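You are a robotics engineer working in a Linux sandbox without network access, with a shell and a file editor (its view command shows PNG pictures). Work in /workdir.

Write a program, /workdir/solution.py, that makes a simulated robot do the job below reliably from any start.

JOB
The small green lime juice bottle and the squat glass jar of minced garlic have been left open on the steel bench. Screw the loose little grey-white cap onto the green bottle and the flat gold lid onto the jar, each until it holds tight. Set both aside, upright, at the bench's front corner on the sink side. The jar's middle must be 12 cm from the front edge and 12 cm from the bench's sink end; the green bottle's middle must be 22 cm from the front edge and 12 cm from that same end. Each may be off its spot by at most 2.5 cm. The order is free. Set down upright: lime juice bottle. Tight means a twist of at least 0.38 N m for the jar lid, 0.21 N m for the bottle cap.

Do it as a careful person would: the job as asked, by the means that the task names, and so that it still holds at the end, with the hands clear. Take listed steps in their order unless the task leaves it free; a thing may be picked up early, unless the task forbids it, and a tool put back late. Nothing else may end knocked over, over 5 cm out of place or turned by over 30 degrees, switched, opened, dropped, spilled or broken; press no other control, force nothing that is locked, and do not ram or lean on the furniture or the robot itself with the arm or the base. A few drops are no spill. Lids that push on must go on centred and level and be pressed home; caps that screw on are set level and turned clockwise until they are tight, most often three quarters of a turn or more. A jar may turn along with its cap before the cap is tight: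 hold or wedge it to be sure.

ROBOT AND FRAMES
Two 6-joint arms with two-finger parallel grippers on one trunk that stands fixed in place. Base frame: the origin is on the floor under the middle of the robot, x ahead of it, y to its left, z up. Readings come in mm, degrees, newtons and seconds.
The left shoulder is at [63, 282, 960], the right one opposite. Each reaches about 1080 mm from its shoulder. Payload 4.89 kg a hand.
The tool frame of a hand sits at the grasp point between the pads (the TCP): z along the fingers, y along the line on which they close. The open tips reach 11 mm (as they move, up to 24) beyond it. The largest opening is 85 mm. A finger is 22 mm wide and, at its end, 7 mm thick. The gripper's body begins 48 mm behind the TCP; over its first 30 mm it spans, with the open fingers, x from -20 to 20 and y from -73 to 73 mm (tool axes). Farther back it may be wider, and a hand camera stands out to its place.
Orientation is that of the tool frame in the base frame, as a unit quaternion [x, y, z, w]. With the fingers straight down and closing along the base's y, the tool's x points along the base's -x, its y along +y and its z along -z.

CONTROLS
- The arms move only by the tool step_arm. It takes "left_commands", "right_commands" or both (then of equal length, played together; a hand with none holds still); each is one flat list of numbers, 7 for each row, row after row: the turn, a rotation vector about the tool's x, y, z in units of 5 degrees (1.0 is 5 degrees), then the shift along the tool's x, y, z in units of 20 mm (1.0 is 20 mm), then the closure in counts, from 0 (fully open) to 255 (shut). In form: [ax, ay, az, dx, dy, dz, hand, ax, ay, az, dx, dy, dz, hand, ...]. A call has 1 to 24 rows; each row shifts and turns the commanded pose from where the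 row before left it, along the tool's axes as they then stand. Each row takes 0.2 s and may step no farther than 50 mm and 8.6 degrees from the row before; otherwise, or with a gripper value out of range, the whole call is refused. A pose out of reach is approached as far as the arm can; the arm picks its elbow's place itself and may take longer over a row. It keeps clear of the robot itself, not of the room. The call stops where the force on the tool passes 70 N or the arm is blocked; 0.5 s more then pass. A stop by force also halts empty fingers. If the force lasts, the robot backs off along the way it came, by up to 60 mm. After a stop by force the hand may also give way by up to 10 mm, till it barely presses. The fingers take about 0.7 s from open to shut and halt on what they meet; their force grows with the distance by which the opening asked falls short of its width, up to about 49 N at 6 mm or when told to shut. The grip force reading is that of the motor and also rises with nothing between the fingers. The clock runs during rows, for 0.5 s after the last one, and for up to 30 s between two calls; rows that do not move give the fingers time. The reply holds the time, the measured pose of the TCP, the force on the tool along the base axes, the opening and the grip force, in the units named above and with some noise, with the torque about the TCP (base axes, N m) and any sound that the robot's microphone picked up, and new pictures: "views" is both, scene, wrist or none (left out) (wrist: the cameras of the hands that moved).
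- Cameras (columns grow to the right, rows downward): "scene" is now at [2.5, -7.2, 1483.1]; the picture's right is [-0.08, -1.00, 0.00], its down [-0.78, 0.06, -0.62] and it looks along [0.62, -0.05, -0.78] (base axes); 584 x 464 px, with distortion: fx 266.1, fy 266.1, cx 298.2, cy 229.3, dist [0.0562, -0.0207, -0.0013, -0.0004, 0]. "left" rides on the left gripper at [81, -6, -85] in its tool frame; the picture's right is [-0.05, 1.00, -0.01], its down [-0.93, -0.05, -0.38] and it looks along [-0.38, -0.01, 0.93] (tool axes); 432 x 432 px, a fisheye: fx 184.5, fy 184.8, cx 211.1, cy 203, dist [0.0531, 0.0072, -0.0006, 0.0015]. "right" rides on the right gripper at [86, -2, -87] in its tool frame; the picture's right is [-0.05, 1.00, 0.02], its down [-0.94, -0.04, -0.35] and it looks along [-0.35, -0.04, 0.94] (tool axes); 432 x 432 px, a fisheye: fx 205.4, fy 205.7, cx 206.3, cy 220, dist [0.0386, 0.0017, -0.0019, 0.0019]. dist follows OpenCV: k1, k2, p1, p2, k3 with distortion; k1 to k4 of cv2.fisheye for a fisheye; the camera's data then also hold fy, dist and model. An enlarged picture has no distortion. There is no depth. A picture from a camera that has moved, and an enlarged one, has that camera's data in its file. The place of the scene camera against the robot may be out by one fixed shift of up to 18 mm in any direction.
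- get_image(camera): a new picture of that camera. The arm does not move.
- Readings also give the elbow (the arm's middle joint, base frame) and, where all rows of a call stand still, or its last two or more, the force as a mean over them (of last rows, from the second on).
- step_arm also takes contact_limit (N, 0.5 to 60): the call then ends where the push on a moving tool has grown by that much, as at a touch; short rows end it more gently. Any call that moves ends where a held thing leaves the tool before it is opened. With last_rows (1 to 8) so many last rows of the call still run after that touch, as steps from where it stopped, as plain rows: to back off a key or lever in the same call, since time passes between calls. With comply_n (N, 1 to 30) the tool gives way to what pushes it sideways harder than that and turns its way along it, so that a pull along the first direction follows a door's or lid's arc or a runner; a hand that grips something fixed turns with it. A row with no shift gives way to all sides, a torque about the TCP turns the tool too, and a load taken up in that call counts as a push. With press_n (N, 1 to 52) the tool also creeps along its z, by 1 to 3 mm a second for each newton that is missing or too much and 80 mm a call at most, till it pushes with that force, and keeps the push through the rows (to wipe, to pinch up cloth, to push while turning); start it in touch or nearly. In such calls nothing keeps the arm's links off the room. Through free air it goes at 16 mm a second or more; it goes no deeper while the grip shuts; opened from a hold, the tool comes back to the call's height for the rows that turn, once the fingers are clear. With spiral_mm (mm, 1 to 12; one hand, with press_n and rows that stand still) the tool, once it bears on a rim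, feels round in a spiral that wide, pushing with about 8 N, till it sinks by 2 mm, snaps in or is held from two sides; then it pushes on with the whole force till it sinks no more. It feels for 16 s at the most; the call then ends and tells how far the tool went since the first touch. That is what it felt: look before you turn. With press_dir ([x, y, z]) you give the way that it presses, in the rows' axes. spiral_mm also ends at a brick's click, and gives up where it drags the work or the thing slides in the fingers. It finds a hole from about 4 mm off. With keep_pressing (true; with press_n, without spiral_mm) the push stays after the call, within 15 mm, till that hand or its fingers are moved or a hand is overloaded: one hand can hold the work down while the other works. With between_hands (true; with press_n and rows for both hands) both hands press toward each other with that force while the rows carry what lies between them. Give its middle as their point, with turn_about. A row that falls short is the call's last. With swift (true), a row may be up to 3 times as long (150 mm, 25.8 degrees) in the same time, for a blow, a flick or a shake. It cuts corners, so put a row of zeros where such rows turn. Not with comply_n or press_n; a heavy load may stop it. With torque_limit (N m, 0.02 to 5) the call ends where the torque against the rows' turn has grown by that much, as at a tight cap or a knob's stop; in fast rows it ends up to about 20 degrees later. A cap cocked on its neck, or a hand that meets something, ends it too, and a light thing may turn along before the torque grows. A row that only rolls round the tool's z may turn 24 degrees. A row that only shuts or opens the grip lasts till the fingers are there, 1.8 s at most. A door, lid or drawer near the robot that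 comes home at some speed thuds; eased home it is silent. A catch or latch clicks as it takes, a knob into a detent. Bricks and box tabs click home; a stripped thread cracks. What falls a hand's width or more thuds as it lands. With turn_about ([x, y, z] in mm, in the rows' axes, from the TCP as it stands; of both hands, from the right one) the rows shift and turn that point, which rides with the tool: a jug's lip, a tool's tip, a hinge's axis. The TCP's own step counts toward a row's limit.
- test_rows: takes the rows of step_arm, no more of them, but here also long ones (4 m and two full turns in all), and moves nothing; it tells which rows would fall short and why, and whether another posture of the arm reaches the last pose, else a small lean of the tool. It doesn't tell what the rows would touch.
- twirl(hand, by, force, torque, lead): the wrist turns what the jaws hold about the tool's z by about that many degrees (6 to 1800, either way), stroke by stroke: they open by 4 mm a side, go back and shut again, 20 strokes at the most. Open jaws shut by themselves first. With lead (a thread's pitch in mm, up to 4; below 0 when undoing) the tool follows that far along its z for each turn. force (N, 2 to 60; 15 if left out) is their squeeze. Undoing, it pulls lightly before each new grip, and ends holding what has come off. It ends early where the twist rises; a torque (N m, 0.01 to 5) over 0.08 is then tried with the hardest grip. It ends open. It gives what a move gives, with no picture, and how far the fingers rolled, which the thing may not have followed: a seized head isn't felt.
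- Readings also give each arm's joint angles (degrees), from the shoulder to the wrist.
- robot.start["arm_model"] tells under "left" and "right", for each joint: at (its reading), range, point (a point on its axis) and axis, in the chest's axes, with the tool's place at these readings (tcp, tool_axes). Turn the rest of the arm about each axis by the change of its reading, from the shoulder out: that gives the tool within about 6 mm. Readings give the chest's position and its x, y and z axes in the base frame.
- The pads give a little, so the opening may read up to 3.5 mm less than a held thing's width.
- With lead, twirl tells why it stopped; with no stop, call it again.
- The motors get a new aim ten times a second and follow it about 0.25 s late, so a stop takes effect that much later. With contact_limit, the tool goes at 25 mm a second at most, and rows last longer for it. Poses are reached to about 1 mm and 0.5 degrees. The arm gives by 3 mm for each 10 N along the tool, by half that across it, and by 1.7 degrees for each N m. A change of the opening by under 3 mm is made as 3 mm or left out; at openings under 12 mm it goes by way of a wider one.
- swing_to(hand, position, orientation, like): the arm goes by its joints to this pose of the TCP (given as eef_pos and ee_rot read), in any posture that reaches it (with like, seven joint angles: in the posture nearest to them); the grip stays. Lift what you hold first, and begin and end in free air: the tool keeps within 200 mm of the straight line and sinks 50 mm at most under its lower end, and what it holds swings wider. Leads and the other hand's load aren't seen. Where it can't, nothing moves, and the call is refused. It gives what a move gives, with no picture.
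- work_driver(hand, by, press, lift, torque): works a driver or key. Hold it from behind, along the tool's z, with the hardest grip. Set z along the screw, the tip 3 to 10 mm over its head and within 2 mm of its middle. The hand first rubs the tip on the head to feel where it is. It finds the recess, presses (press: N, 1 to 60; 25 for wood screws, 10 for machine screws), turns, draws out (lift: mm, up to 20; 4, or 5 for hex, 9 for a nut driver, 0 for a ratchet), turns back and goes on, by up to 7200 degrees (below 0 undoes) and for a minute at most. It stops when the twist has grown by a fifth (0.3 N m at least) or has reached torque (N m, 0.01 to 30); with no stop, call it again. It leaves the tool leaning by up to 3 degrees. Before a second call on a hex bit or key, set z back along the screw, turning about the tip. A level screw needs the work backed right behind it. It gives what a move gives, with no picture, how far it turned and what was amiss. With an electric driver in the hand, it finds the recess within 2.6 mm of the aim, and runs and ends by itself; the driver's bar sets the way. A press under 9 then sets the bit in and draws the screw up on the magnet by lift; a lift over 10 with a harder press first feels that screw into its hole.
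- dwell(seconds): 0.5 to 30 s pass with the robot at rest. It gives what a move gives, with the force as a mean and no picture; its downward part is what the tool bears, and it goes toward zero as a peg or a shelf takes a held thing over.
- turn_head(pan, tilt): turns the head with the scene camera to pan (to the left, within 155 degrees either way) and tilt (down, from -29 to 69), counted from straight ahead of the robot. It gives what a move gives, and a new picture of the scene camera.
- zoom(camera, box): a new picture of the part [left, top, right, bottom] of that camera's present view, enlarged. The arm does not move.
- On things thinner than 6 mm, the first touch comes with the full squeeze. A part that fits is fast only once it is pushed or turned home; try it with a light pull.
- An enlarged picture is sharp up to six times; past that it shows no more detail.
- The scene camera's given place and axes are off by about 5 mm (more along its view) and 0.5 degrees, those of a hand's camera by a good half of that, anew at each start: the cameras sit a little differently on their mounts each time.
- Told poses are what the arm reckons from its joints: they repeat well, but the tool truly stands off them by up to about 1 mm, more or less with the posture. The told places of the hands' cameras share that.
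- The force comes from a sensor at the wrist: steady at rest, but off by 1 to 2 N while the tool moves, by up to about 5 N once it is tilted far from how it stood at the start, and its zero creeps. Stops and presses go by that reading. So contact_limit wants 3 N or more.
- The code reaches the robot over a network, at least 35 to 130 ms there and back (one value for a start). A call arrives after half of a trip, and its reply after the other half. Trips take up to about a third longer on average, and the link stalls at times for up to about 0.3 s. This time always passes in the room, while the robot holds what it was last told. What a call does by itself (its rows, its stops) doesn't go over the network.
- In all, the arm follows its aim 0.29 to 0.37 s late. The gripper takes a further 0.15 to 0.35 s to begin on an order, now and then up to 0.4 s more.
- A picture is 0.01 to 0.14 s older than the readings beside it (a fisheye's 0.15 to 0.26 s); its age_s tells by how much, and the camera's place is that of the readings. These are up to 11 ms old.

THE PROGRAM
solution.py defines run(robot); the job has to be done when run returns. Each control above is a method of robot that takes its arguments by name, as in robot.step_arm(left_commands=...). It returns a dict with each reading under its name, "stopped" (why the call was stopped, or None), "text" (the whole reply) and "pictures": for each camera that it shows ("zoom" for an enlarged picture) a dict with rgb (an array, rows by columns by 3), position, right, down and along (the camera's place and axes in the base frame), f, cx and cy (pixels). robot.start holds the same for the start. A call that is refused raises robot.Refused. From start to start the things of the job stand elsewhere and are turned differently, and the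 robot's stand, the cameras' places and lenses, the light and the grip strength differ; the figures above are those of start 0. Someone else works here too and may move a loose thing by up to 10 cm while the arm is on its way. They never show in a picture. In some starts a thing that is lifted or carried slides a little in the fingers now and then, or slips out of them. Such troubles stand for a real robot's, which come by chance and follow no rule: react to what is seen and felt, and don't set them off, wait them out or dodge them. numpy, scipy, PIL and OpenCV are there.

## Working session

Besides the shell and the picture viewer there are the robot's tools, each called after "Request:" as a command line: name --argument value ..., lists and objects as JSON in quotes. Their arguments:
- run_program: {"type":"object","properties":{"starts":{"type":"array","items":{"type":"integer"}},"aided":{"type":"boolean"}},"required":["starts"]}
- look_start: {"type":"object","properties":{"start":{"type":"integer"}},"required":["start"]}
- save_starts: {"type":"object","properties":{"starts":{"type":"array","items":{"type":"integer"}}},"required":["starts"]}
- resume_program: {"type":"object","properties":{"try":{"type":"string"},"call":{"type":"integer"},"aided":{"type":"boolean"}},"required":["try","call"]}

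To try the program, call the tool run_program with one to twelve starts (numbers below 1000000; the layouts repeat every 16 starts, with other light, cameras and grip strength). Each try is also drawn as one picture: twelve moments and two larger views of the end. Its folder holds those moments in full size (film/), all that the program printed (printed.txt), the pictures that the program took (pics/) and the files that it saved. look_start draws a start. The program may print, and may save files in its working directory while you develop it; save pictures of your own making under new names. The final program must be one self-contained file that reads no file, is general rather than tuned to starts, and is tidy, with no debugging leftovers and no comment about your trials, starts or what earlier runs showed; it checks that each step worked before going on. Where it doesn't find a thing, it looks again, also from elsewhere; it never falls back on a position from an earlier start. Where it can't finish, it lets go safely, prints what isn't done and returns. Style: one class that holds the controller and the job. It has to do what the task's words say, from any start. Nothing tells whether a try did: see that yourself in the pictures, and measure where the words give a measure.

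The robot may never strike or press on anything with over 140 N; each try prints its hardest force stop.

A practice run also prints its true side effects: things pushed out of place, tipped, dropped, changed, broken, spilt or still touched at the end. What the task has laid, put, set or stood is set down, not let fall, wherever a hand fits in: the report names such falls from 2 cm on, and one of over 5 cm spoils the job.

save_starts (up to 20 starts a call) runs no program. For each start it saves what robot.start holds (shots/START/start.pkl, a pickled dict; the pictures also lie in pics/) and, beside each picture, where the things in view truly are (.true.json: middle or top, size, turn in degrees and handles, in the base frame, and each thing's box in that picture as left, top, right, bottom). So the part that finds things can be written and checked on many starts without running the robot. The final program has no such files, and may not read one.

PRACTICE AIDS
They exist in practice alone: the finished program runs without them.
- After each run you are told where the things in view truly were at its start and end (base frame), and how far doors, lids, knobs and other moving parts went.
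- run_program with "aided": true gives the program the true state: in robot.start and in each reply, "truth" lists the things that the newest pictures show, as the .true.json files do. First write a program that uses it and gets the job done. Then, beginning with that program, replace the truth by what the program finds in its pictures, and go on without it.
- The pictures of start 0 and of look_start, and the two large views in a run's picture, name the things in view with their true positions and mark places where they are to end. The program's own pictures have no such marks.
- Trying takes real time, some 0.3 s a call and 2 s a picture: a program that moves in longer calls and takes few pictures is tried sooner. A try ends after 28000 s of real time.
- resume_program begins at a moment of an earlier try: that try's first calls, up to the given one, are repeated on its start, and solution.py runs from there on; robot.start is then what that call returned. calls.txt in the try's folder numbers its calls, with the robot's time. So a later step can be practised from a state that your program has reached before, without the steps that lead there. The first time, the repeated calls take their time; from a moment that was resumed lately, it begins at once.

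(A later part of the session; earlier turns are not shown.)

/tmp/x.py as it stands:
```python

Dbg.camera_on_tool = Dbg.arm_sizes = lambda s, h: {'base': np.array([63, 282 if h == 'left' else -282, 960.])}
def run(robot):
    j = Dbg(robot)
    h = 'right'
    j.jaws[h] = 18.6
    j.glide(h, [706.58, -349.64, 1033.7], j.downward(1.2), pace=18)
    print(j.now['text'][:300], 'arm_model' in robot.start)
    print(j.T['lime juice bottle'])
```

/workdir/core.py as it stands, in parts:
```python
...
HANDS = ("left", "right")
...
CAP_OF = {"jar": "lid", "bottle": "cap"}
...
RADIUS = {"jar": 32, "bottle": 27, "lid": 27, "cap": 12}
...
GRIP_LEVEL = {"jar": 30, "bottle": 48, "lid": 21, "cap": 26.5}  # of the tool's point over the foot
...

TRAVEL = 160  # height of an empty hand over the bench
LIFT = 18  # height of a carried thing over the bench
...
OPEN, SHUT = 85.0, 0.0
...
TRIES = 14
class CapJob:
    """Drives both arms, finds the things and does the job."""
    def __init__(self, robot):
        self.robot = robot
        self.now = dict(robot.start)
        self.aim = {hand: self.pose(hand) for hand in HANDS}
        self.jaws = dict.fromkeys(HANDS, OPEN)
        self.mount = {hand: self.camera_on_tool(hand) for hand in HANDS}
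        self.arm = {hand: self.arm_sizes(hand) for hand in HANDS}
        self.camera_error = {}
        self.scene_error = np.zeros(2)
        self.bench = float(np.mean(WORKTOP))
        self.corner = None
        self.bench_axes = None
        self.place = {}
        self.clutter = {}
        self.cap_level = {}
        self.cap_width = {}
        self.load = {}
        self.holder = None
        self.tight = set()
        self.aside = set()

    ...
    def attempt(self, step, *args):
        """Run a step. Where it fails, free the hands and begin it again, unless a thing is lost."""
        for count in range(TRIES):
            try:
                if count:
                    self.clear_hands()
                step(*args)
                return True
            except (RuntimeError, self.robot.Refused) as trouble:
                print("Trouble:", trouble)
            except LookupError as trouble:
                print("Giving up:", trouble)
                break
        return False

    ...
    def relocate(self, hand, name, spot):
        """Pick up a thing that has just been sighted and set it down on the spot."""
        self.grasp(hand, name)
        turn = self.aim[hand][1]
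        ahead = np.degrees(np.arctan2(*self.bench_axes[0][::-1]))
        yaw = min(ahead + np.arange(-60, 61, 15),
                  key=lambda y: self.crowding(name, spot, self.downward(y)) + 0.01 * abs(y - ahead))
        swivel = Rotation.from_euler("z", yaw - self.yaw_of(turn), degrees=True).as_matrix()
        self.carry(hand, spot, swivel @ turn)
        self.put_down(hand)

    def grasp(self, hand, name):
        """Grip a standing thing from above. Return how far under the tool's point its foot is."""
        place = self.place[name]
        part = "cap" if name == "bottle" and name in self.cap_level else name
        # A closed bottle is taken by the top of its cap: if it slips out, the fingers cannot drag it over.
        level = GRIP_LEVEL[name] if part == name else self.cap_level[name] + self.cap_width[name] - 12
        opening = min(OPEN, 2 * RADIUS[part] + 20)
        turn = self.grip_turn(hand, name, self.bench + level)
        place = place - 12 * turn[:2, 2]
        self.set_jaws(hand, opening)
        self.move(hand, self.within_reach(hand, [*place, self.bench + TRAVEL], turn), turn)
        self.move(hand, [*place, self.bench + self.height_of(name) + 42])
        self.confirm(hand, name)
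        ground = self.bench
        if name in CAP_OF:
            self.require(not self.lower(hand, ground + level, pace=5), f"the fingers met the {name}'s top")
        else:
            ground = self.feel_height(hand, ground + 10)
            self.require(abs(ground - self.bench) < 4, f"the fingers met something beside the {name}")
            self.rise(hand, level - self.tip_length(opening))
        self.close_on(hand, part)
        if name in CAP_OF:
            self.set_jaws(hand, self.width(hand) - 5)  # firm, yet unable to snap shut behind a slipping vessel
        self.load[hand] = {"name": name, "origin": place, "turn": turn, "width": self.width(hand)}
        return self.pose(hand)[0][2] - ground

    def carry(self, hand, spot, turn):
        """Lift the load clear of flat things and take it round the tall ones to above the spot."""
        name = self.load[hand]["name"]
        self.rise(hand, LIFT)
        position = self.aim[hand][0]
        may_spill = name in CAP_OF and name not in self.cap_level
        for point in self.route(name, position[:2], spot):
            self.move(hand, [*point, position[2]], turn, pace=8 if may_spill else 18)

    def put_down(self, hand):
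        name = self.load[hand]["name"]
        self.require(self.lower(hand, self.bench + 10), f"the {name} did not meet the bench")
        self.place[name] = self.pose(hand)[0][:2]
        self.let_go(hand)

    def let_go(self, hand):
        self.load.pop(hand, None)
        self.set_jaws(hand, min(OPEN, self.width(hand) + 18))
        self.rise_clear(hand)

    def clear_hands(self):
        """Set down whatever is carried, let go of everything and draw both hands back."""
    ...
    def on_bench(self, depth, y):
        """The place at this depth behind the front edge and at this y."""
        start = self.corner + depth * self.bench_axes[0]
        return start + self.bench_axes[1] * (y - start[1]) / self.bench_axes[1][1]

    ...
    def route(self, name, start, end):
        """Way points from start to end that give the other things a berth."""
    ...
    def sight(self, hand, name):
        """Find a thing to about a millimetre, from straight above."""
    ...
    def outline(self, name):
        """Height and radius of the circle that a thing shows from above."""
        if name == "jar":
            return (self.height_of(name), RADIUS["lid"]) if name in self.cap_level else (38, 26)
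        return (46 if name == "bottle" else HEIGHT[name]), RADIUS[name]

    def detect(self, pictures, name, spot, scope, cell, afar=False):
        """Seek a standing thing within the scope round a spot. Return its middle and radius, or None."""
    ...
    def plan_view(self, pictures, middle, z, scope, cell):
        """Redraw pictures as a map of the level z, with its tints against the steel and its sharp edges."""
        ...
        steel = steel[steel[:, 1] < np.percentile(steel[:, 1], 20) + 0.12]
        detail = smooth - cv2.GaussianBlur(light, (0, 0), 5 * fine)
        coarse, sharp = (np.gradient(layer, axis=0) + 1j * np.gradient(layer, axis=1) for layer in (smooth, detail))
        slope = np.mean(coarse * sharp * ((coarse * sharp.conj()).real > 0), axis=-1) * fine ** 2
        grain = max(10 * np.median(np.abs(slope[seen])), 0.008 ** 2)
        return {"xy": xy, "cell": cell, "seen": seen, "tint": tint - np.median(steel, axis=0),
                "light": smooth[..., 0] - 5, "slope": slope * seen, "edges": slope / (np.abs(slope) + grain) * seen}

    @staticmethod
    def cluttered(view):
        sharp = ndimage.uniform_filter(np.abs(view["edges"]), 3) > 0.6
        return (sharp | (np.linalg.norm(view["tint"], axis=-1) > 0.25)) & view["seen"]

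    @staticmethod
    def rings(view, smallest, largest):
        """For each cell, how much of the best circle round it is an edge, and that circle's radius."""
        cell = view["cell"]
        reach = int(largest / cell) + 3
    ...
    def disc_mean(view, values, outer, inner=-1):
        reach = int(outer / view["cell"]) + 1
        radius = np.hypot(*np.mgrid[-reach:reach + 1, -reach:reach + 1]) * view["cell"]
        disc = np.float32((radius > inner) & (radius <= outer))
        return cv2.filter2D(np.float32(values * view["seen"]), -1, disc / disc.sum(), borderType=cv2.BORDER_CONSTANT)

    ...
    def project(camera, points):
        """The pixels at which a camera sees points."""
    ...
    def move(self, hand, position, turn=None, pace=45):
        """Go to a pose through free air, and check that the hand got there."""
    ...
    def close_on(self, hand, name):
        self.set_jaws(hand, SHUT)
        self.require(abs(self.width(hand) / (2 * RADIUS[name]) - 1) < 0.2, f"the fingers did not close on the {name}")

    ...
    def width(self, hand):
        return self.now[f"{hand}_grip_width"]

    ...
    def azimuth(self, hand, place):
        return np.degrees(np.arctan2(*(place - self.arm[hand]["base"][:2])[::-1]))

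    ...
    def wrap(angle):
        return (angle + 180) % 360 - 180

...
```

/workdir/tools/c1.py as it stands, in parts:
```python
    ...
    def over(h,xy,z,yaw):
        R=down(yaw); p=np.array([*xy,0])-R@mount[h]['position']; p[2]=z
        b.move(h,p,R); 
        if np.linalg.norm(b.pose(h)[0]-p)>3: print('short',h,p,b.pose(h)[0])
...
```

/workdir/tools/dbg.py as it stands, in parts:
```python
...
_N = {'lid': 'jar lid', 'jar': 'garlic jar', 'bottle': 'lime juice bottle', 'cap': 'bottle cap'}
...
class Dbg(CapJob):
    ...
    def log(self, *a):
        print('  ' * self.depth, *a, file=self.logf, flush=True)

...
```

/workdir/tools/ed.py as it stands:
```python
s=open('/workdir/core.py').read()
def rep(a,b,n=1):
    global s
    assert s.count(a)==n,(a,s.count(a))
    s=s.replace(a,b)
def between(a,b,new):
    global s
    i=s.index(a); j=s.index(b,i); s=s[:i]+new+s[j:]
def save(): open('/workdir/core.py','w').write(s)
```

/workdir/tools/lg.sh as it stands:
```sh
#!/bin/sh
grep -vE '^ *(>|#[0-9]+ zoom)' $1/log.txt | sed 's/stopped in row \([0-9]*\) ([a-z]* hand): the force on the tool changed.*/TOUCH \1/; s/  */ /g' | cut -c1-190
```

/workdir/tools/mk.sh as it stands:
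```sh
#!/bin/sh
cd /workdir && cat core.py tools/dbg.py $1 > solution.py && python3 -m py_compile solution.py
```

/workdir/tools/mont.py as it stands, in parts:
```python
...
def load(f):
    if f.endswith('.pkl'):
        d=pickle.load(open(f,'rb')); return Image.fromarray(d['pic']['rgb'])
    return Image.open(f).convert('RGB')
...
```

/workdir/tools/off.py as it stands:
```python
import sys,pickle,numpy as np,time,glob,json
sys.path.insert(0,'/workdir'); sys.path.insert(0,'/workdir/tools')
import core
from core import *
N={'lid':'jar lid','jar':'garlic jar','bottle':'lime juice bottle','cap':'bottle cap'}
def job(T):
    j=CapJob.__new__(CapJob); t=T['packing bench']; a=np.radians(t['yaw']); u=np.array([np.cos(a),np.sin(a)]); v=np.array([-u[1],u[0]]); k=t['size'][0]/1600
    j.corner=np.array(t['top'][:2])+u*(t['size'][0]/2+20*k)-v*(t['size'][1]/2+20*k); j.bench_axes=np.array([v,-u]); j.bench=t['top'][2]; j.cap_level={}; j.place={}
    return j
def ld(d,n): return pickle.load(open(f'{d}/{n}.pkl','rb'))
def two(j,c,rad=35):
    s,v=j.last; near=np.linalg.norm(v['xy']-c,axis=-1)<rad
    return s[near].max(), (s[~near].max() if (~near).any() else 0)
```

```bash
cd /workdir && ls runs/016_start36/z28*.pkl runs/016_start36/z29*.pkl runs/016_start36/z27*.pkl; tools/lg.sh runs/016_start36 | grep -A12 '#288' | cut -c1-150; python3 - <<'E'
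import sys; sys.path.insert(0,'/workdir/tools')
from off import *
ims=[]
for d in ('016_start36','016_start31','016_start30','015_start25'):
    for n in (4,5):
        z=ld('runs/'+d,f'z{n}'); t=z['T']['lime juice bottle']; c=np.array(t['centre']); pic=z['pic']
        px=CapJob.project(pic,c)
        if not (40<px[0]<pic['rgb'].shape[1]-40): continue
        u=c[:2]-pic['position'][:2]; u=np.array([u[1],-u[0]])/np.linalg.norm(u)
        s,h=np.meshgrid(np.arange(-50,50,.4),np.arange(130,-50,-.4))
        P=np.dstack([c[0]+s*u[0],c[1]+s*u[1],t['foot_top_z'][0]+h])
        ims.append(cv2.remap(pic['rgb'],CapJob.project(pic,P).astype(np.float32),None,cv2.INTER_CUBIC)); break
cv2.imwrite('/tmp/v.png',np.hstack(ims)[...,::-1])
E
ls runs | head -20; ls runs/00[2-8]*/pics | head -40
```

```text
runs/016_start36/z27.pkl
runs/016_start36/z294.pkl
runs/016_start36/z298.pkl
 #288 t465 r 9 [467.4, -171.4, 1064.0] yaw 0.7 F [0.8, 0.2, -0.4] M [-0.06, -0.04, 0.12] w 85.2 
 #289 t468 r 10 [426.8, -482.6, 1229.4] yaw -0.2 F [0.5, -0.4, -0.5] M [0.06, 0.09, 0.02] w 85.2 
 #290 t469 r 1 [429.8, -483.3, 1229.7] yaw -0.2 F [0.4, -0.5, -0.4] M [0.06, 0.07, 0.01] w 85.2 
 < end_hold 
 < tighten bottle place [548.08 0.09] err [-0.92, 0.09]
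 #291 t472 l 12 [434.4, 483.9, 1230.1] yaw -0.9 F [0.5, -0.5, 0.0] M [0.08, 0.03, 0.02] w 85.2 
 #292 t473 l 1 [430.7, 483.2, 1230.0] yaw 0.3 F [0.5, -0.5, 0.2] M [0.08, 0.06, 0.03] w 85.2 
 #293 t477 r 11 [594.4, -59.7, 1062.1] yaw -49.4 F [0.2, -0.2, -0.4] M [0.04, 0.05, 0.02] w 85.2 
 < glance right bottle True place [548.58 -0.92] err [-0.42, -0.92]
 < sight right bottle [548.58 -0.92] place [548.58 -0.92] err [-0.42, -0.92]
 #295 t479 r 1 [594.4, -58.7, 1061.2] yaw -49.4 F [0.4, -0.2, -0.5] M [0.03, 0.07, 0.02] w 44.3 
 #296 t482 r 11 [548.8, -1.1, 1061.1] yaw 40.7 F [0.6, -0.9, -0.5] M [0.12, 0.1, 0.02] w 44.3 
 #297 t483 r 1 [547.8, -1.1, 1044.8] yaw 40.6 F [0.4, -0.4, -0.3] M [0.07, 0.07, 0.02] w 44.3 
002_start0
003_start0
004_start0
005_start0
006_start0
007_start0
008_start0
009_start0
009_start1
009_start10
009_start11
009_start2
009_start3
009_start4
009_start5
009_start6
009_start7
009_start8
009_start9
010_start0
runs/002_start0/pics:
000_left.json
000_left.png
000_right.json
000_right.png
000_scene.json
000_scene.png
001_scene.json
001_scene.png
002_zoom.json
002_zoom.png
006_left.json
006_left.png
007_zoom.json
007_zoom.png
008_scene.json
008_scene.png
009_zoom.json
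009_zoom.png
013_left.json
013_left.png
014_zoom.json
014_zoom.png
015_scene.json
015_scene.png
016_zoom.json
016_zoom.png
021_right.json
021_right.png
022_zoom.json
022_zoom.png
023_scene.json
023_scene.png
024_zoom.json
024_zoom.png
029_right.json
029_right.png
030_zoom.json
030_zoom.png
035_scene.jsonls: cannot access 'runs/016_start36/z28*.pkl': No such file or directory
```

View /tmp/v.png

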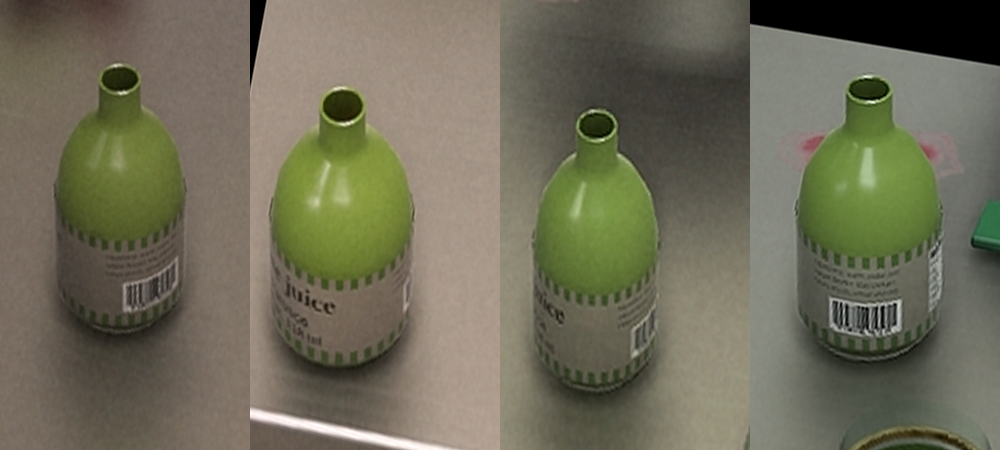

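```bash
cd /workdir && cat > tools/res.py <<'E'


def resumed(robot, closed=(), tight=(), T0=None):
    st = dict(robot.start)
    st['pictures'] = {}
    tr = list(st.get('truth') or [])
    for h in HANDS + ('scene',):
        r = robot.get_image(camera=h)
        st['pictures'][h] = r['pictures'][h]
        tr += r.get('truth') or []
    st['truth'] = tr
    robot.start = st
    j = Dbg(robot)
    t = j.T['packing bench']
    a = np.radians(t['yaw']); u = np.array([np.cos(a), np.sin(a)]); v = np.array([-u[1], u[0]]); k = t['size'][0] / 1600
    j.corner = np.array(t['top'][:2]) + u * (t['size'][0] / 2 + 20 * k) - v * (t['size'][1] / 2 + 20 * k)
    j.bench_axes = np.array([v, -u]); j.bench = t['top'][2]
    for n, full in _N.items():
        if full in j.T and not any(CAP_OF[c] == n for c in closed):
            j.place[n] = np.array(j.T[full]['centre'][:2])
    for c in closed:
        j.cap_level[c] = j.T[_N[c]]['size'][2] + (15.5 if c == 'bottle' else 14.5)
        j.cap_width[c] = 23 if c == 'bottle' else 53
    j.tight = set(tight)
    for h in HANDS:
        if j.width(h) < 83:
            j.jaws[h] = j.width(h)
    return j
E
PYTHONPATH=tools python3 - <<'E'
from ed import *
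rep('''        for count in range(TRIES):
            try:
                if count:
                    self.clear_hands()
                step(*args)
                return True
''','''        for _ in range(TRIES):
            try:
                if self.interrupted:
                    self.clear_hands()
                self.interrupted = True
                step(*args)
                self.interrupted = False
                return True
''')
rep('''        self.holder = None
        self.tight''','''        self.holder = None
        self.interrupted = False
        self.tight''')
rep("(2 * RADIUS[name]) - 1) < 0.2,","(2 * RADIUS[name]) - 1) < 0.3,")
rep('''        part = "cap" if name == "bottle" and name in self.cap_level else name
        # A closed bottle is taken by the top of its cap: if it slips out, the fingers cannot drag it over.
        level = GRIP_LEVEL[name] if part == name else self.cap_level[name] + self.cap_width[name] - 12
        opening = min(OPEN, 2 * RADIUS[part] + 20)
''','''        level = max(GRIP_LEVEL[name], self.cap_level.get(name, 0) - PALM)
        opening = min(OPEN, 2 * RADIUS[name] + 20)
''')
rep("self.close_on(hand, part)","self.close_on(hand, name)")
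rep('''TRAVEL = 160 ''','''PALM = 48  # from the tool's point back to the gripper's body
TRAVEL = 160 ''')
between('''        position = self.aim[hand][0]
        may_spill''','''    def put_down''','''        position = self.aim[hand][0]
        pace = 8 if name in CAP_OF and name not in self.cap_level else 18
        for point in self.route(name, position[:2], spot):
            if name in CAP_OF:
                self.face(hand, point)
            self.move(hand, [*point, position[2]], None if name in CAP_OF else turn, pace)
        self.move(hand, [*spot, position[2]], turn)

    def face(self, hand, point):
        """Turn the jaws across the way to a point, so that they would pass by a vessel that slips out."""
        position, turn = self.aim[hand]
        ahead = self.azimuth(hand, position[:2])
        heading = np.degrees(np.arctan2(*(point - position[:2])[::-1]))
        self.move(hand, position, self.swivelled(turn, ahead + self.wrap(2 * (heading - ahead)) / 2))

''')
rep('''        swivel = Rotation.from_euler("z", yaw - self.yaw_of(turn), degrees=True).as_matrix()
        self.carry(hand, spot, swivel @ turn)
''','''        self.carry(hand, spot, self.swivelled(turn, yaw))
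''')
rep('''    @staticmethod
    def yaw_of(turn):''','''    def swivelled(self, turn, yaw):
        """The same lean of the hand at another yaw."""
        return Rotation.from_euler("z", yaw - self.yaw_of(turn), degrees=True).as_matrix() @ turn

    @staticmethod
    def yaw_of(turn):''')
save()
E
cat tools/res.py > /tmp/x.py; cat >> /tmp/x.py <<'E'

def run(robot):
    j = resumed(robot, ('jar', 'bottle'), ('jar', 'bottle'))
    j.attempt(j.set_aside, 'bottle')
    for y in (0, -330, 0, -330):
        def step():
            j.sight('right', 'bottle')
            j.relocate('right', 'bottle', j.on_bench(70 if y == 0 else 230, y))
        j.attempt(step)
E
tools/mk.sh /tmp/x.py
```

```text
(no output)
```

Request:
resume_program --try "016_start36" --call 292 --aided true

```text
start 36: the program ran to its end; ended at 724 s after 134 calls; force stops 0; side effects: none; picture: runs/019_start36/film.png
truly, at the start (base frame, mm): lime juice bottle middle [650.0, 271.0, 946.0], turned -173.0 degrees; garlic jar middle [584.0, 86.0, 927.0], turned 70.0 degrees; packing bench top [905.0, 356.0, 904.0], turned -89.0 degrees; bottle cap middle [620.0, 338.0, 915.0], turned -136.0 degrees; jar lid middle [623.0, -99.0, 909.0], turned -102.0 degrees; returned clamshell lid middle [835.0, 412.0, 969.0], turned to -0.0 degrees (shut 0.0, open 150.0); mouldy strawberry middle [815.0, 389.0, 921.0], turned -157.0 degrees; strawberry middle [838.0, 364.0, 923.0], turned 26.0 degrees; strawberry middle [796.0, 450.0, 923.0], turned 27.0 degrees; stirring paddle middle [790.0, -3.0, 908.0], turned -89.0 degrees; returned clamshell middle [835.0, 412.0, 928.0], turned -63.0 degrees
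truly, at the end (base frame, mm): lime juice bottle middle [716.0, -330.0, 946.0], turned -66.0 degrees; garlic jar middle [603.0, -351.0, 927.0], turned 36.0 degrees; packing bench top [905.0, 356.0, 904.0], turned -89.0 degrees; bottle cap middle [716.0, -330.0, 988.0], turned -176.0 degrees; jar lid middle [603.0, -351.0, 949.0], turned 129.0 degrees; sponge middle [890.0, -334.0, 920.0]; watermelon middle [923.0, -145.0, 983.0], turned -89.0 degrees; top supply cabinet drawer middle [791.0, -146.0, 757.0], slid to 0.0 (shut 0.0, open 475.0); stirring paddle middle [790.0, -3.0, 908.0], turned -89.0 degrees; scrubbing brush middle [1087.0, -368.0, 938.0], turned -89.0 degrees
truly, parts that move: returned clamshell lid turns from 0 (shut) to 150 (open) degrees: -0 at the start, -0 to -0 on the way, -0 at the end; top supply cabinet drawer slides from 0 (shut) to 475 (open) mm: 0 at the start, 0 to 0 on the way, 0 at the end; second supply cabinet drawer slides from 0 (shut) to 475 (open) mm: 0 at the start, 0 to 0 on the way, 0 at the end; empty clamshell lid turns from 0 (shut) to 150 (open) degrees: -0 at the start, -0 to -0 on the way, -0 at the end
Trouble: the bottle slipped out of the fingers
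Trouble: the bottle slipped out of the fingers
Trouble: the bottle slipped out of the fingers
```

```bash
cd /workdir && tools/lg.sh runs/019_start36 | grep -v 'T bottle cap' | grep -B9 -A5 'carry.*slipped' | cut -c1-160
```

```text
 T lime juice bottle [548.0, -1.0, 946.0] yaw -116.0 tilt 0 [904.0, 989.0] 
 #13 t497 r 1 [548.7, -0.9, 955.8] yaw 40.7 F [0.4, 0.2, -0.5] M [-0.01, 0.05, 0.03] w 47.1 
 < grasp right bottle 51.799999999999955 place [549.3 -0.8] err [1.3, 0.2]
 #14 t498 r 2 [548.5, -1.0, 973.8] yaw 40.7 F [0.1, -0.1, -2.1] M [0.02, 0.02, 0.0] w 47.1 
 T lime juice bottle [548.0, -1.0, 964.0] yaw -116.0 tilt 0 [922.0, 1007.0] 
 #15 t501 r 9 [548.4, -1.1, 973.7] yaw 114.5 F [0.6, 0.0, -1.6] M [0.0, 0.11, 0.01] w 47.1 
 T lime juice bottle [548.0, -1.0, 964.0] yaw -43.0 tilt 0 [921.0, 1007.0] 
 #16 t506 r 22 [706.7, -347.4, 973.8] yaw 114.3 F [0.3, -0.2, -1.4] M [0.03, 0.08, 0.01] w 44.3 
 T lime juice bottle [703.0, -340.0, 946.0] yaw -43.0 tilt 0 [904.0, 989.0] 
 ! carry RuntimeError('the bottle slipped out of the fingers')
 ! relocate RuntimeError('the bottle slipped out of the fingers')
 ! set_aside RuntimeError('the bottle slipped out of the fingers')
 #17 t507 r 1 [706.7, -347.4, 973.8] yaw 114.4 F [0.3, 0.0, -0.5] M [0.0, 0.07, 0.01] w 62.0 
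 #18 t508 r 3 [706.5, -347.4, 1064.1] yaw 114.3 F [0.8, -0.2, -1.0] M [0.03, 0.12, 0.01] w 62.0 
 #19 t512 r 14 [429.6, -483.3, 1229.6] yaw 0.2 F [0.7, 0.1, -0.7] M [-0.01, 0.11, 0.01] w 85.2 
--
 T lime juice bottle [717.0, -331.0, 946.0] yaw 160.0 tilt 0 [904.0, 989.0] 
 #78 t624 r 1 [717.5, -331.6, 956.5] yaw 47.9 F [0.1, -0.4, -0.4] M [0.08, 0.03, 0.03] w 47.1 
 < grasp right bottle 52.5 place [ 717.18 -331.51] err [0.18, -0.51]
 #79 t625 r 2 [717.4, -331.5, 973.9] yaw 47.9 F [0.1, -0.1, -2.2] M [0.02, 0.04, 0.01] w 47.1 
 T lime juice bottle [717.0, -331.0, 964.0] yaw 160.0 tilt 0 [921.0, 1006.0] 
 #80 t628 r 14 [717.4, -331.6, 973.7] yaw -63.3 F [0.4, -0.1, -1.7] M [0.03, 0.08, 0.02] w 47.1 
 T lime juice bottle [717.0, -331.0, 963.0] yaw 49.0 tilt 0 [921.0, 1006.0] 
 #81 t633 r 21 [551.4, 1.7, 974.8] yaw -63.5 F [0.7, -0.5, -0.4] M [0.08, 0.11, 0.01] w 40.3 stopped in row 21 (right hand): the held thing left the tool; the c
 T lime juice bottle [561.0, -18.0, 946.0] yaw 51.0 tilt 0 [904.0, 989.0] 
 ! carry RuntimeError('the bottle slipped out of the fingers')
 ! relocate RuntimeError('the bottle slipped out of the fingers')
 #82 t634 r 1 [551.4, 1.6, 974.7] yaw -63.5 F [0.6, -0.6, -0.6] M [0.09, 0.09, 0.02] w 58.3 
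 #83 t636 r 3 [551.4, 1.6, 1065.2] yaw -63.5 F [0.3, -0.3, -1.0] M [0.05, 0.06, 0.01] w 58.3 
 #84 t639 r 12 [429.4, -482.4, 1230.0] yaw -0.3 F [0.4, 0.0, -0.2] M [0.01, 0.09, 0.01] w 85.2 
 < clear_hands 
--
 #91 t648 r 1 [562.8, -20.1, 1044.0] yaw 38.6 F [0.3, -0.3, -0.3] M [0.06, 0.06, 0.02] w 74.4 
 < confirm right bottle place [562.78 -20.36] err [1.78, -2.36]
 #93 t652 r 18 {'contact_limit': 4} [562.5, -20.3, 956.0] yaw 38.6 F [0.2, -0.3, -0.3] M [0.05, 0.05, 0.03] w 74.4 
 #94 t654 r 1 [562.5, -20.3, 956.0] yaw 38.6 F [-0.1, -0.5, 0.0] M [0.05, 0.01, 0.02] w 49.6 
 T lime juice bottle [562.0, -20.0, 946.0] yaw 51.0 tilt 0 [904.0, 989.0] 
 #95 t656 r 1 [562.5, -20.3, 955.9] yaw 38.6 F [0.2, -0.5, -0.3] M [0.08, 0.04, 0.02] w 49.9 
 < grasp right bottle 51.89999999999998 place [562.78 -20.36] err [0.78, -0.36]
 #96 t657 r 2 [562.4, -20.4, 974.4] yaw 38.6 F [0.6, -0.1, 0.3] M [0.03, 0.06, 0.0] w 45.3 stopped in row 2 (right hand): the held thing left the tool; the comm
 T lime juice bottle [562.0, -20.0, 946.0] yaw 61.0 tilt 0 [904.0, 989.0] 
 ! carry RuntimeError('the bottle slipped out of the fingers')
 ! relocate RuntimeError('the bottle slipped out of the fingers')
 #97 t658 r 1 [562.4, -20.4, 974.4] yaw 38.6 F [0.4, 0.1, -0.9] M [-0.02, 0.06, 0.01] w 63.9 
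 #98 t660 r 3 [562.4, -20.4, 1064.5] yaw 38.6 F [0.2, -0.6, -0.9] M [0.09, 0.05, 0.02] w 63.9 
 #99 t663 r 12 [429.2, -483.1, 1229.8] yaw 0.1 F [0.7, -0.3, -0.4] M [0.04, 0.1, 0.02] w 85.2 
 < clear_hands 
```

```bash
cd /workdir && tools/lg.sh runs/016_start38 | grep -v 'T bottle cap' | grep -B9 'put_cap_on Runt' | cut -c1-160; grep -n -B3 'measure.*lid None\|measure left lid  place\|! confirm' runs/016_start38/log.txt | grep zoom
```

```text
 < measure left jar [746.86 245.49] place [745.6 246.66] err [0.6, 0.66]
 #40 t87 l 22 [723.7, 172.7, 1086.7] yaw -104.1 F [0.2, 0.4, 0.0] M [-0.06, 0.04, -0.01] w 36.9 
 < measure left jar [743.81 247.92] place [745.6 246.66] err [0.6, 0.66]
 < pinpoint left jar place [745.34 246.71] err [0.34, 0.71]
 #42 t90 l 7 [676.6, -103.6, 1087.0] yaw -124.8 F [0.7, 0.3, 0.0] M [-0.02, 0.1, 0.0] w 36.9 
 < glance left lid False place [722.89 -41.89] err [5.89, 1.11]
 #44 t91 l 1 [676.4, -103.7, 1086.9] yaw -124.7 F [0.6, 0.3, 0.1] M [-0.02, 0.09, -0.01] w 36.9 
 < glance left lid False place [722.89 -41.89] err [5.89, 1.11]
 ! sight RuntimeError('the lid is no longer where it was')
 ! put_cap_on RuntimeError('the lid is no longer where it was')
--
 < measure left jar [747.19 245.04] place [746.02 248.33] err [1.02, 2.33]
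 #64 t131 l 22 [724.6, 173.7, 1086.4] yaw -104.2 F [0.1, 0.7, 0.4] M [-0.09, 0.01, 0.0] w 37.5 
 < measure left jar [744.23 248.11] place [746.02 248.33] err [1.02, 2.33]
 < pinpoint left jar place [745.71 246.58] err [0.71, 0.58]
 #66 t134 l 7 [676.3, -104.7, 1086.9] yaw -124.9 F [0.5, 0.7, -0.3] M [-0.11, 0.08, 0.0] w 37.5 
 < glance left lid False place [722.29 -43.09] err [5.29, -0.09]
 #68 t135 l 1 [676.3, -104.5, 1087.0] yaw -124.8 F [0.5, 0.3, 0.0] M [-0.04, 0.07, 0.0] w 37.5 
 < glance left lid False place [722.29 -43.09] err [5.29, -0.09]
 ! sight RuntimeError('the lid is no longer where it was')
 ! put_cap_on RuntimeError('the lid is no longer where it was')
--
 < measure left jar [747.01 245.18] place [746.43 247.31] err [1.43, 1.31]
 #88 t172 l 22 [724.4, 173.2, 1086.3] yaw -104.4 F [0.4, 0.4, 0.5] M [-0.04, 0.06, -0.01] w 37.2 
 < measure left jar [743.82 248.11] place [746.43 247.31] err [1.43, 1.31]
 < pinpoint left jar place [745.41 246.64] err [0.41, 0.64]
 #90 t175 l 7 [675.6, -105.2, 1086.6] yaw -125.0 F [0.5, 0.2, 0.1] M [-0.01, 0.07, -0.01] w 37.2 
 < glance left lid False place [722.29 -43.69] err [5.29, -0.69]
 #92 t176 l 1 [675.7, -105.2, 1086.8] yaw -124.9 F [0.7, 0.3, 0.6] M [-0.03, 0.1, 0.0] w 37.2 
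 < glance left lid False place [722.29 -43.69] err [5.29, -0.69]
 ! sight RuntimeError('the lid is no longer where it was')
 ! put_cap_on RuntimeError('the lid is no longer where it was')
```

```bash
cd /workdir && cat > tools/ds.py <<'E'
import sys,re; sys.path.insert(0,'/workdir/tools')
from off import *
def items(d):
    cur=None; out=[]
    for l in open(d+'/log.txt'):
        m=re.search(r'> (glance|measure|confirm|cap_in_hand) (\w+) (\w+)',l)
        if m: cur=m.groups()
        elif re.search(r'[<!] (glance|measure|confirm|cap_in_hand)',l): cur=None
        m=re.search(r'#(\d+) zoom',l)
        if m and cur: out.append((int(m.group(1)),*cur))
    return out
def setup(d,n):
    z=ld(d,f'z{n}'); T=z['T']
    l=[x for x in open(d+'/log.txt') if 'BENCH' in x][0]
    v=[float(x) for x in re.findall(r'-?\d+\.?\d*',l)[:5]]
    j=CapJob.__new__(CapJob); j.bench=v[0]; j.corner=np.array(v[1:3]); j.bench_axes=np.array([[v[3],v[4]],[-v[4],v[3]]]); j.place={}; j.cap_level={}
    for ves,cap in CAP_OF.items():
        if N[ves] in T and N[cap] in T and np.linalg.norm(np.subtract(T[N[ves]]['centre'],T[N[cap]]['centre'])[:2])<4: j.cap_level[ves]=60
    return j,z
E
cat > /tmp/f.py <<'E'
import sys; sys.path.insert(0,'/workdir/tools')
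from ds import *
from multiprocessing import Pool
cv2.setNumThreads(1)
def one(d):
    R=[]
    if 'BENCH' not in open(d+'/log.txt').read(): return R
    for n,kind,hand,name in items(d):
        if kind=='cap_in_hand': continue
        j,z=setup(d,n)
        if N[name] not in z['T']: continue
        t=z['T'][N[name]]; c=np.array(t['centre'][:2]); pic=z['pic']
        if t.get('tilt',0)>20: continue
        level,size=j.outline(name)
        px=j.project(pic,np.r_[c,j.bench+level])/pic['rgb'].shape[1::-1]
        if np.abs(px-.5).max()>.3: continue
        scope,cell={'glance':(50,.6),'measure':(18,.4),'confirm':(12,.6)}[kind]
        view=j.plan_view([pic],c,j.bench+level,scope+size+25,cell)
        red,yellow=np.moveaxis(view['tint'],-1,0); ring,radius=j.rings(view,.84*size,1.17*size); sharp=np.abs(view['edges'])>.75
        b=np.unravel_index((ring*(np.linalg.norm(view['xy']-c,axis=-1)<14)).argmax(),ring.shape)
        dm=lambda v,*a: float(j.disc_mean(view,v,*a)[b])
        f={'ring':float(ring[b])}
        if name=='bottle':
            lime=(yellow>.2)&(red<-.15*yellow)&(red>-.8*yellow); f['lime']=dm(lime,size)-dm(lime,1.9*size,1.3*size)
        elif name=='cap':
            f['grey']=dm(np.hypot(red,yellow)<.12,size); f['score']=f['ring']-dm(sharp,.75*size)
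        else:
            f['gold']=dm((yellow>.12)&(red>-.1*yellow)&(red<.7*yellow),.8*size)
            f['sharp']=dm(sharp,35); f['sd']=float(np.sqrt(abs(dm(view['light']**2,.8*size)-dm(view['light'],.8*size)**2))); f['mot']=f['sharp']+2*f['sd']
            f['yel']=dm(yellow,.8*size); f['in']=dm(sharp,.8*radius[b])
        R.append((d[5:],n,kind,name+('+' if name in j.cap_level else ''),f))
    return R
if __name__=='__main__':
    R=sum(Pool(2).map(one,sys.argv[1:]),[]); pickle.dump(R,open('/tmp/feat.pkl','wb'))
E
cat > /tmp/g.py <<'E'
import pickle,numpy as np
R=pickle.load(open('/tmp/feat.pkl','rb'))
for key in sorted({(r[3],r[2]) for r in R}):
    S=[r for r in R if (r[3],r[2])==key]; s=f'{key} n={len(S)}'
    for f in S[0][4]:
        v=np.array([r[4][f] for r in S]); s+=f' | {f} {v.min():.2f} {np.percentile(v,5):.2f} {np.median(v):.2f} {np.percentile(v,95):.2f} {v.max():.2f}'
    print(s)
E
time python3 /tmp/f.py runs/01[1256]_* && python3 /tmp/g.py
```

```text
('bottle', 'glance') n=92 | ring 0.91 0.93 0.98 0.99 0.99 | lime 0.60 0.63 0.74 0.83 0.84
('bottle', 'measure') n=184 | ring 0.88 0.94 0.98 0.99 0.99 | lime 0.60 0.63 0.75 0.84 0.85
('bottle+', 'confirm') n=142 | ring 0.53 0.58 0.65 0.70 0.72 | lime 0.57 0.58 0.67 0.74 0.76
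('bottle+', 'glance') n=249 | ring 0.78 0.96 0.99 0.99 0.99 | lime -0.00 0.43 0.51 0.59 0.62
('cap', 'confirm') n=54 | ring 0.76 0.79 0.92 0.94 0.95 | grey 0.99 1.00 1.00 1.00 1.00 | score 0.73 0.78 0.89 0.93 0.95
('cap', 'glance') n=92 | ring 0.91 0.92 0.95 0.98 0.99 | grey 1.00 1.00 1.00 1.00 1.00 | score 0.79 0.85 0.93 0.98 0.98
('cap', 'measure') n=110 | ring 0.94 0.95 0.96 0.98 0.98 | grey 1.00 1.00 1.00 1.00 1.00 | score 0.87 0.92 0.96 0.98 0.98
('jar', 'glance') n=105 | ring 0.85 0.89 0.94 0.97 0.98 | gold 0.62 0.68 0.81 0.93 0.96 | sharp 0.35 0.36 0.43 0.49 0.54 | sd 0.13 0.14 0.18 0.24 0.46 | mot 0.66 0.70 0.79 0.91 1.35 | yel 0.14 0.18 0.25 0.29 0.34 | in 0.09 0.20 0.29 0.39 0.46
('jar', 'measure') n=225 | ring 0.86 0.91 0.95 0.98 0.98 | gold 0.70 0.73 0.88 0.96 1.00 | sharp 0.22 0.27 0.35 0.42 0.47 | sd 0.06 0.12 0.17 0.21 0.27 | mot 0.34 0.53 0.70 0.79 0.85 | yel 0.19 0.22 0.28 0.34 0.39 | in 0.01 0.06 0.15 0.29 0.31
('jar+', 'confirm') n=132 | ring 0.69 0.75 0.90 0.95 0.96 | gold 1.00 1.00 1.00 1.00 1.00 | sharp 0.10 0.15 0.22 0.27 0.28 | sd 0.03 0.04 0.08 0.12 0.14 | mot 0.21 0.27 0.37 0.50 0.56 | yel 0.26 0.28 0.32 0.38 0.43 | in -0.00 -0.00 0.00 0.00 0.01
('jar+', 'glance') n=222 | ring 0.91 0.95 0.98 0.99 0.99 | gold 0.48 1.00 1.00 1.00 1.00 | sharp 0.16 0.18 0.21 0.25 0.27 | sd 0.01 0.03 0.07 0.09 0.14 | mot 0.20 0.27 0.35 0.42 0.54 | yel 0.19 0.26 0.30 0.35 0.40 | in -0.00 -0.00 0.00 0.00 0.01
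('jar+', 'measure') n=62 | ring 0.96 0.97 0.99 1.00 1.00 | gold 1.00 1.00 1.00 1.00 1.00 | sharp 0.16 0.16 0.19 0.23 0.25 | sd 0.02 0.04 0.06 0.08 0.09 | mot 0.23 0.26 0.31 0.36 0.38 | yel 0.27 0.28 0.33 0.39 0.51 | in -0.00 -0.00 0.00 0.00 0.00
('lid', 'confirm') n=46 | ring 0.76 0.78 0.88 0.94 0.96 | gold 1.00 1.00 1.00 1.00 1.00 | sharp 0.10 0.13 0.17 0.20 0.21 | sd 0.03 0.03 0.06 0.16 0.17 | mot 0.19 0.21 0.27 0.49 0.51 | yel 0.27 0.29 0.33 0.39 0.41 | in -0.00 -0.00 0.00 0.01 0.01
('lid', 'glance') n=94 | ring 0.90 0.91 0.94 0.96 0.96 | gold 0.91 1.00 1.00 1.00 1.00 | sharp 0.13 0.15 0.21 0.25 0.26 | sd 0.02 0.03 0.06 0.11 0.14 | mot 0.20 0.24 0.32 0.48 0.50 | yel 0.24 0.27 0.32 0.37 0.40 | in -0.00 -0.00 0.00 0.00 0.01
('lid', 'measure') n=92 | ring 0.92 0.92 0.98 0.99 0.99 | gold 0.89 1.00 1.00 1.00 1.00 | sharp 0.12 0.13 0.16 0.19 0.21 | sd 0.02 0.03 0.06 0.09 0.11 | mot 0.19 0.21 0.27 0.35 0.39 | yel 0.23 0.27 0.33 0.39 0.42 | in -0.00 -0.00 0.00 0.00 0.00
real	3m16.358s
user	5m36.355s
sys	0m3.222s
```

```bash
cd /workdir && cat > /tmp/h.py <<'E'
import sys; sys.path.insert(0,'/workdir/tools')
from ds import *
from multiprocessing import Pool
cv2.setNumThreads(1)
def one(d):
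    R=[]
    if 'BENCH' not in open(d+'/log.txt').read(): return R
    ns=sorted(int(re.findall(r'z(\d+)',f)[-1]) for f in glob.glob(d+'/z*.pkl'))
    tiles=[ld(d,f'z{n}')['pic'] for n in ns[:3]]; j,z=setup(d,ns[4])
    for name in RADIUS:
        if N[name] not in z['T']: continue
        c=np.array(z['T'][N[name]]['centre'][:2])
        if c[0]>1100: continue
        found=j.detect(tiles,name,j.on_bench(200,60),(240,600),1.0,afar=True)
        a,b=two(j,c,45); f={'own':a,'other':b}
        if name in('jar','lid'):
            level,size=j.outline(name); view=j.last[1]
            red,yellow=np.moveaxis(view['tint'],-1,0); ring,radius=j.rings(view,.84*size,1.17*size); sharp=np.abs(view['edges'])>.75
            gold=j.disc_mean(view,(yellow>.12)&(red>-.1*yellow)&(red<.7*yellow),.8*size)
            b=np.unravel_index((ring*(gold>.4)*(np.linalg.norm(view['xy']-c,axis=-1)<45)).argmax(),ring.shape)
            dm=lambda v,*a: float(j.disc_mean(view,v,*a)[b])
            f['ring']=ring[b]; f['gold']=gold[b]
            f['sharp']=dm(sharp,35); f['sd']=float(np.sqrt(abs(dm(view['light']**2,.8*size)-dm(view['light'],.8*size)**2))); f['mot']=f['sharp']+2*f['sd']
            f['in']=dm(sharp,.75*size); f['sum']=f['sharp']+f['in']
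        R.append((d[5:],0,'scene',name,f))
    return R
if __name__=='__main__':
    R=sum(Pool(2).map(one,sys.argv[1:]),[]); pickle.dump(R,open('/tmp/feat2.pkl','wb'))
E
python3 /tmp/h.py runs/01[1256]_* && sed 's/feat.pkl/feat2.pkl/' /tmp/g.py | python3 -; python3 - <<'E'
import pickle
R=pickle.load(open('/tmp/feat.pkl','rb'))+pickle.load(open('/tmp/feat2.pkl','rb'))
for r in R:
    f=r[4]
    if f.get('gold',1)<.66 or f.get('lime',1)<.41 or f.get('own',1)<max(.52,f.get('other',0)+.03): print(r[:4],{k:round(float(v),2) for k,v in f.items()})
E
```

```text
('bottle', 'scene') n=41 | own 0.78 0.80 0.89 0.93 0.95 | other 0.26 0.31 0.53 0.66 0.77
('cap', 'scene') n=41 | own 0.86 0.87 0.91 0.96 0.96 | other 0.29 0.31 0.41 0.49 0.52
('jar', 'scene') n=41 | own 0.62 0.79 0.84 0.92 0.94 | other 0.00 0.00 0.39 0.47 0.52 | ring 0.79 0.79 0.84 0.92 0.94 | gold 0.44 0.66 0.86 0.99 1.00 | sharp 0.41 0.42 0.53 0.64 0.69 | sd 0.07 0.09 0.37 0.57 0.61 | mot 0.63 0.73 1.25 1.66 1.77 | in 0.03 0.13 0.26 0.41 0.48 | sum 0.52 0.54 0.81 0.97 1.06
('lid', 'scene') n=41 | own 0.70 0.72 0.86 0.90 0.92 | other 0.00 0.00 0.00 0.22 0.23 | ring 0.70 0.72 0.86 0.90 0.92 | gold 1.00 1.00 1.00 1.00 1.00 | sharp 0.17 0.18 0.29 0.37 0.38 | sd 0.01 0.01 0.01 0.01 0.01 | mot 0.19 0.20 0.30 0.39 0.40 | in 0.00 0.00 0.00 0.00 0.01 | sum 0.17 0.18 0.29 0.37 0.38
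('012_start4', 19, 'glance', 'jar') {'ring': 0.9, 'gold': 0.62, 'sharp': 0.39, 'sd': 0.16, 'mot': 0.71, 'yel': 0.14, 'in': 0.24}
('015_start19', 266, 'glance', 'bottle+') {'ring': 0.97, 'lime': -0.0}
('016_start34', 19, 'glance', 'jar') {'ring': 0.9, 'gold': 0.63, 'sharp': 0.41, 'sd': 0.14, 'mot': 0.7, 'yel': 0.14, 'in': 0.25}
('016_start34', 85, 'glance', 'jar+') {'ring': 0.98, 'gold': 0.48, 'sharp': 0.21, 'sd': 0.01, 'mot': 0.22, 'yel': 0.19, 'in': 0.0}
('011_start3', 0, 'scene', 'jar') {'own': 0.62, 'other': 0.33, 'ring': 0.79, 'gold': 0.44, 'sharp': 0.6, 'sd': 0.11, 'mot': 0.81, 'in': 0.32, 'sum': 0.92}
('011_start6', 0, 'scene', 'jar') {'own': 0.82, 'other': 0.31, 'ring': 0.82, 'gold': 0.66, 'sharp': 0.48, 'sd': 0.53, 'mot': 1.55, 'in': 0.41, 'sum': 0.89}
('012_start6', 0, 'scene', 'jar') {'own': 0.81, 'other': 0.43, 'ring': 0.81, 'gold': 0.66, 'sharp': 0.49, 'sd': 0.53, 'mot': 1.55, 'in': 0.41, 'sum': 0.89}
```

```bash
cd /workdir && python3 - <<'E'
import sys; sys.path.insert(0,'/workdir/tools')
from ds import *
ims=[cv2.resize(ld('runs/'+d,f'z{n}')['pic']['rgb'],(300,300),interpolation=cv2.INTER_AREA) for d,n in (('015_start19',266),('016_start34',85),('016_start34',19),('016_start38',43))]
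cv2.imwrite('/tmp/v.png',np.hstack(ims)[...,::-1])
E
tools/lg.sh runs/015_start19 | grep -A8 '#265' | cut -c1-120;  tools/lg.sh runs/016_start34 | grep -A5 '#84 ' | cut -c1-120
```

```text
 #265 t483 r 1 [715.7, -439.7, 1045.2] yaw -84.9 F [-0.4, 0.6, 0.3] M [-0.1, -0.05, 0.0] w 42.0 
 < glance right bottle False place [ 711.85 -363.87] err [-0.15, 0.13]
 #267 t484 r 1 [715.7, -439.7, 1045.4] yaw -84.9 F [-0.5, 0.9, 0.5] M [-0.13, -0.07, 0.0] w 42.0 
 < glance right bottle True place [ 711.78 -363.35] err [-0.22, 0.65]
 < sight right bottle [ 711.78 -363.35] place [ 711.78 -363.35] err [-0.22, 0.65]
 < set_aside bottle place [ 711.78 -363.35] err [-0.22, 0.65]
 #269 t486 r 3 [615.5, -429.3, 1045.7] yaw -83.4 F [0.5, -0.1, 0.8] M [0.02, 0.06, 0.01] w 42.0 
 < glance right jar True place [ 608.42 -353.47] err [-0.58, -0.47]
 < sight right jar [ 608.42 -353.47] place [ 608.42 -353.47] err [-0.58, -0.47]
 #84 t163 l 6 [659.7, 53.9, 1044.4] yaw 52.7 F [0.6, 0.1, 0.1] M [-0.03, 0.08, -0.01] w 81.2 
 < glance left jar True place [611.58 0.63] err [2.58, 1.63]
 < sight left jar [611.58 0.63] place [611.58 0.63] err [2.58, 1.63]
 #86 t165 l 4 [611.7, 1.0, 1044.5] yaw 22.6 F [1.1, 0.6, 0.4] M [-0.07, 0.16, -0.01] w 81.2 
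 #87 t168 r 11 [531.7, -177.1, 1044.5] yaw 4.7 F [2.2, -1.2, -0.2] M [-0.04, 0.08, 0.17] w 85.1 
 #88 t170 r 5 [541.0, -5.3, 913.6] yaw 4.5 F [2.1, -0.6, 0.1] M [-0.05, 0.14, 0.09] w 85.1 
```

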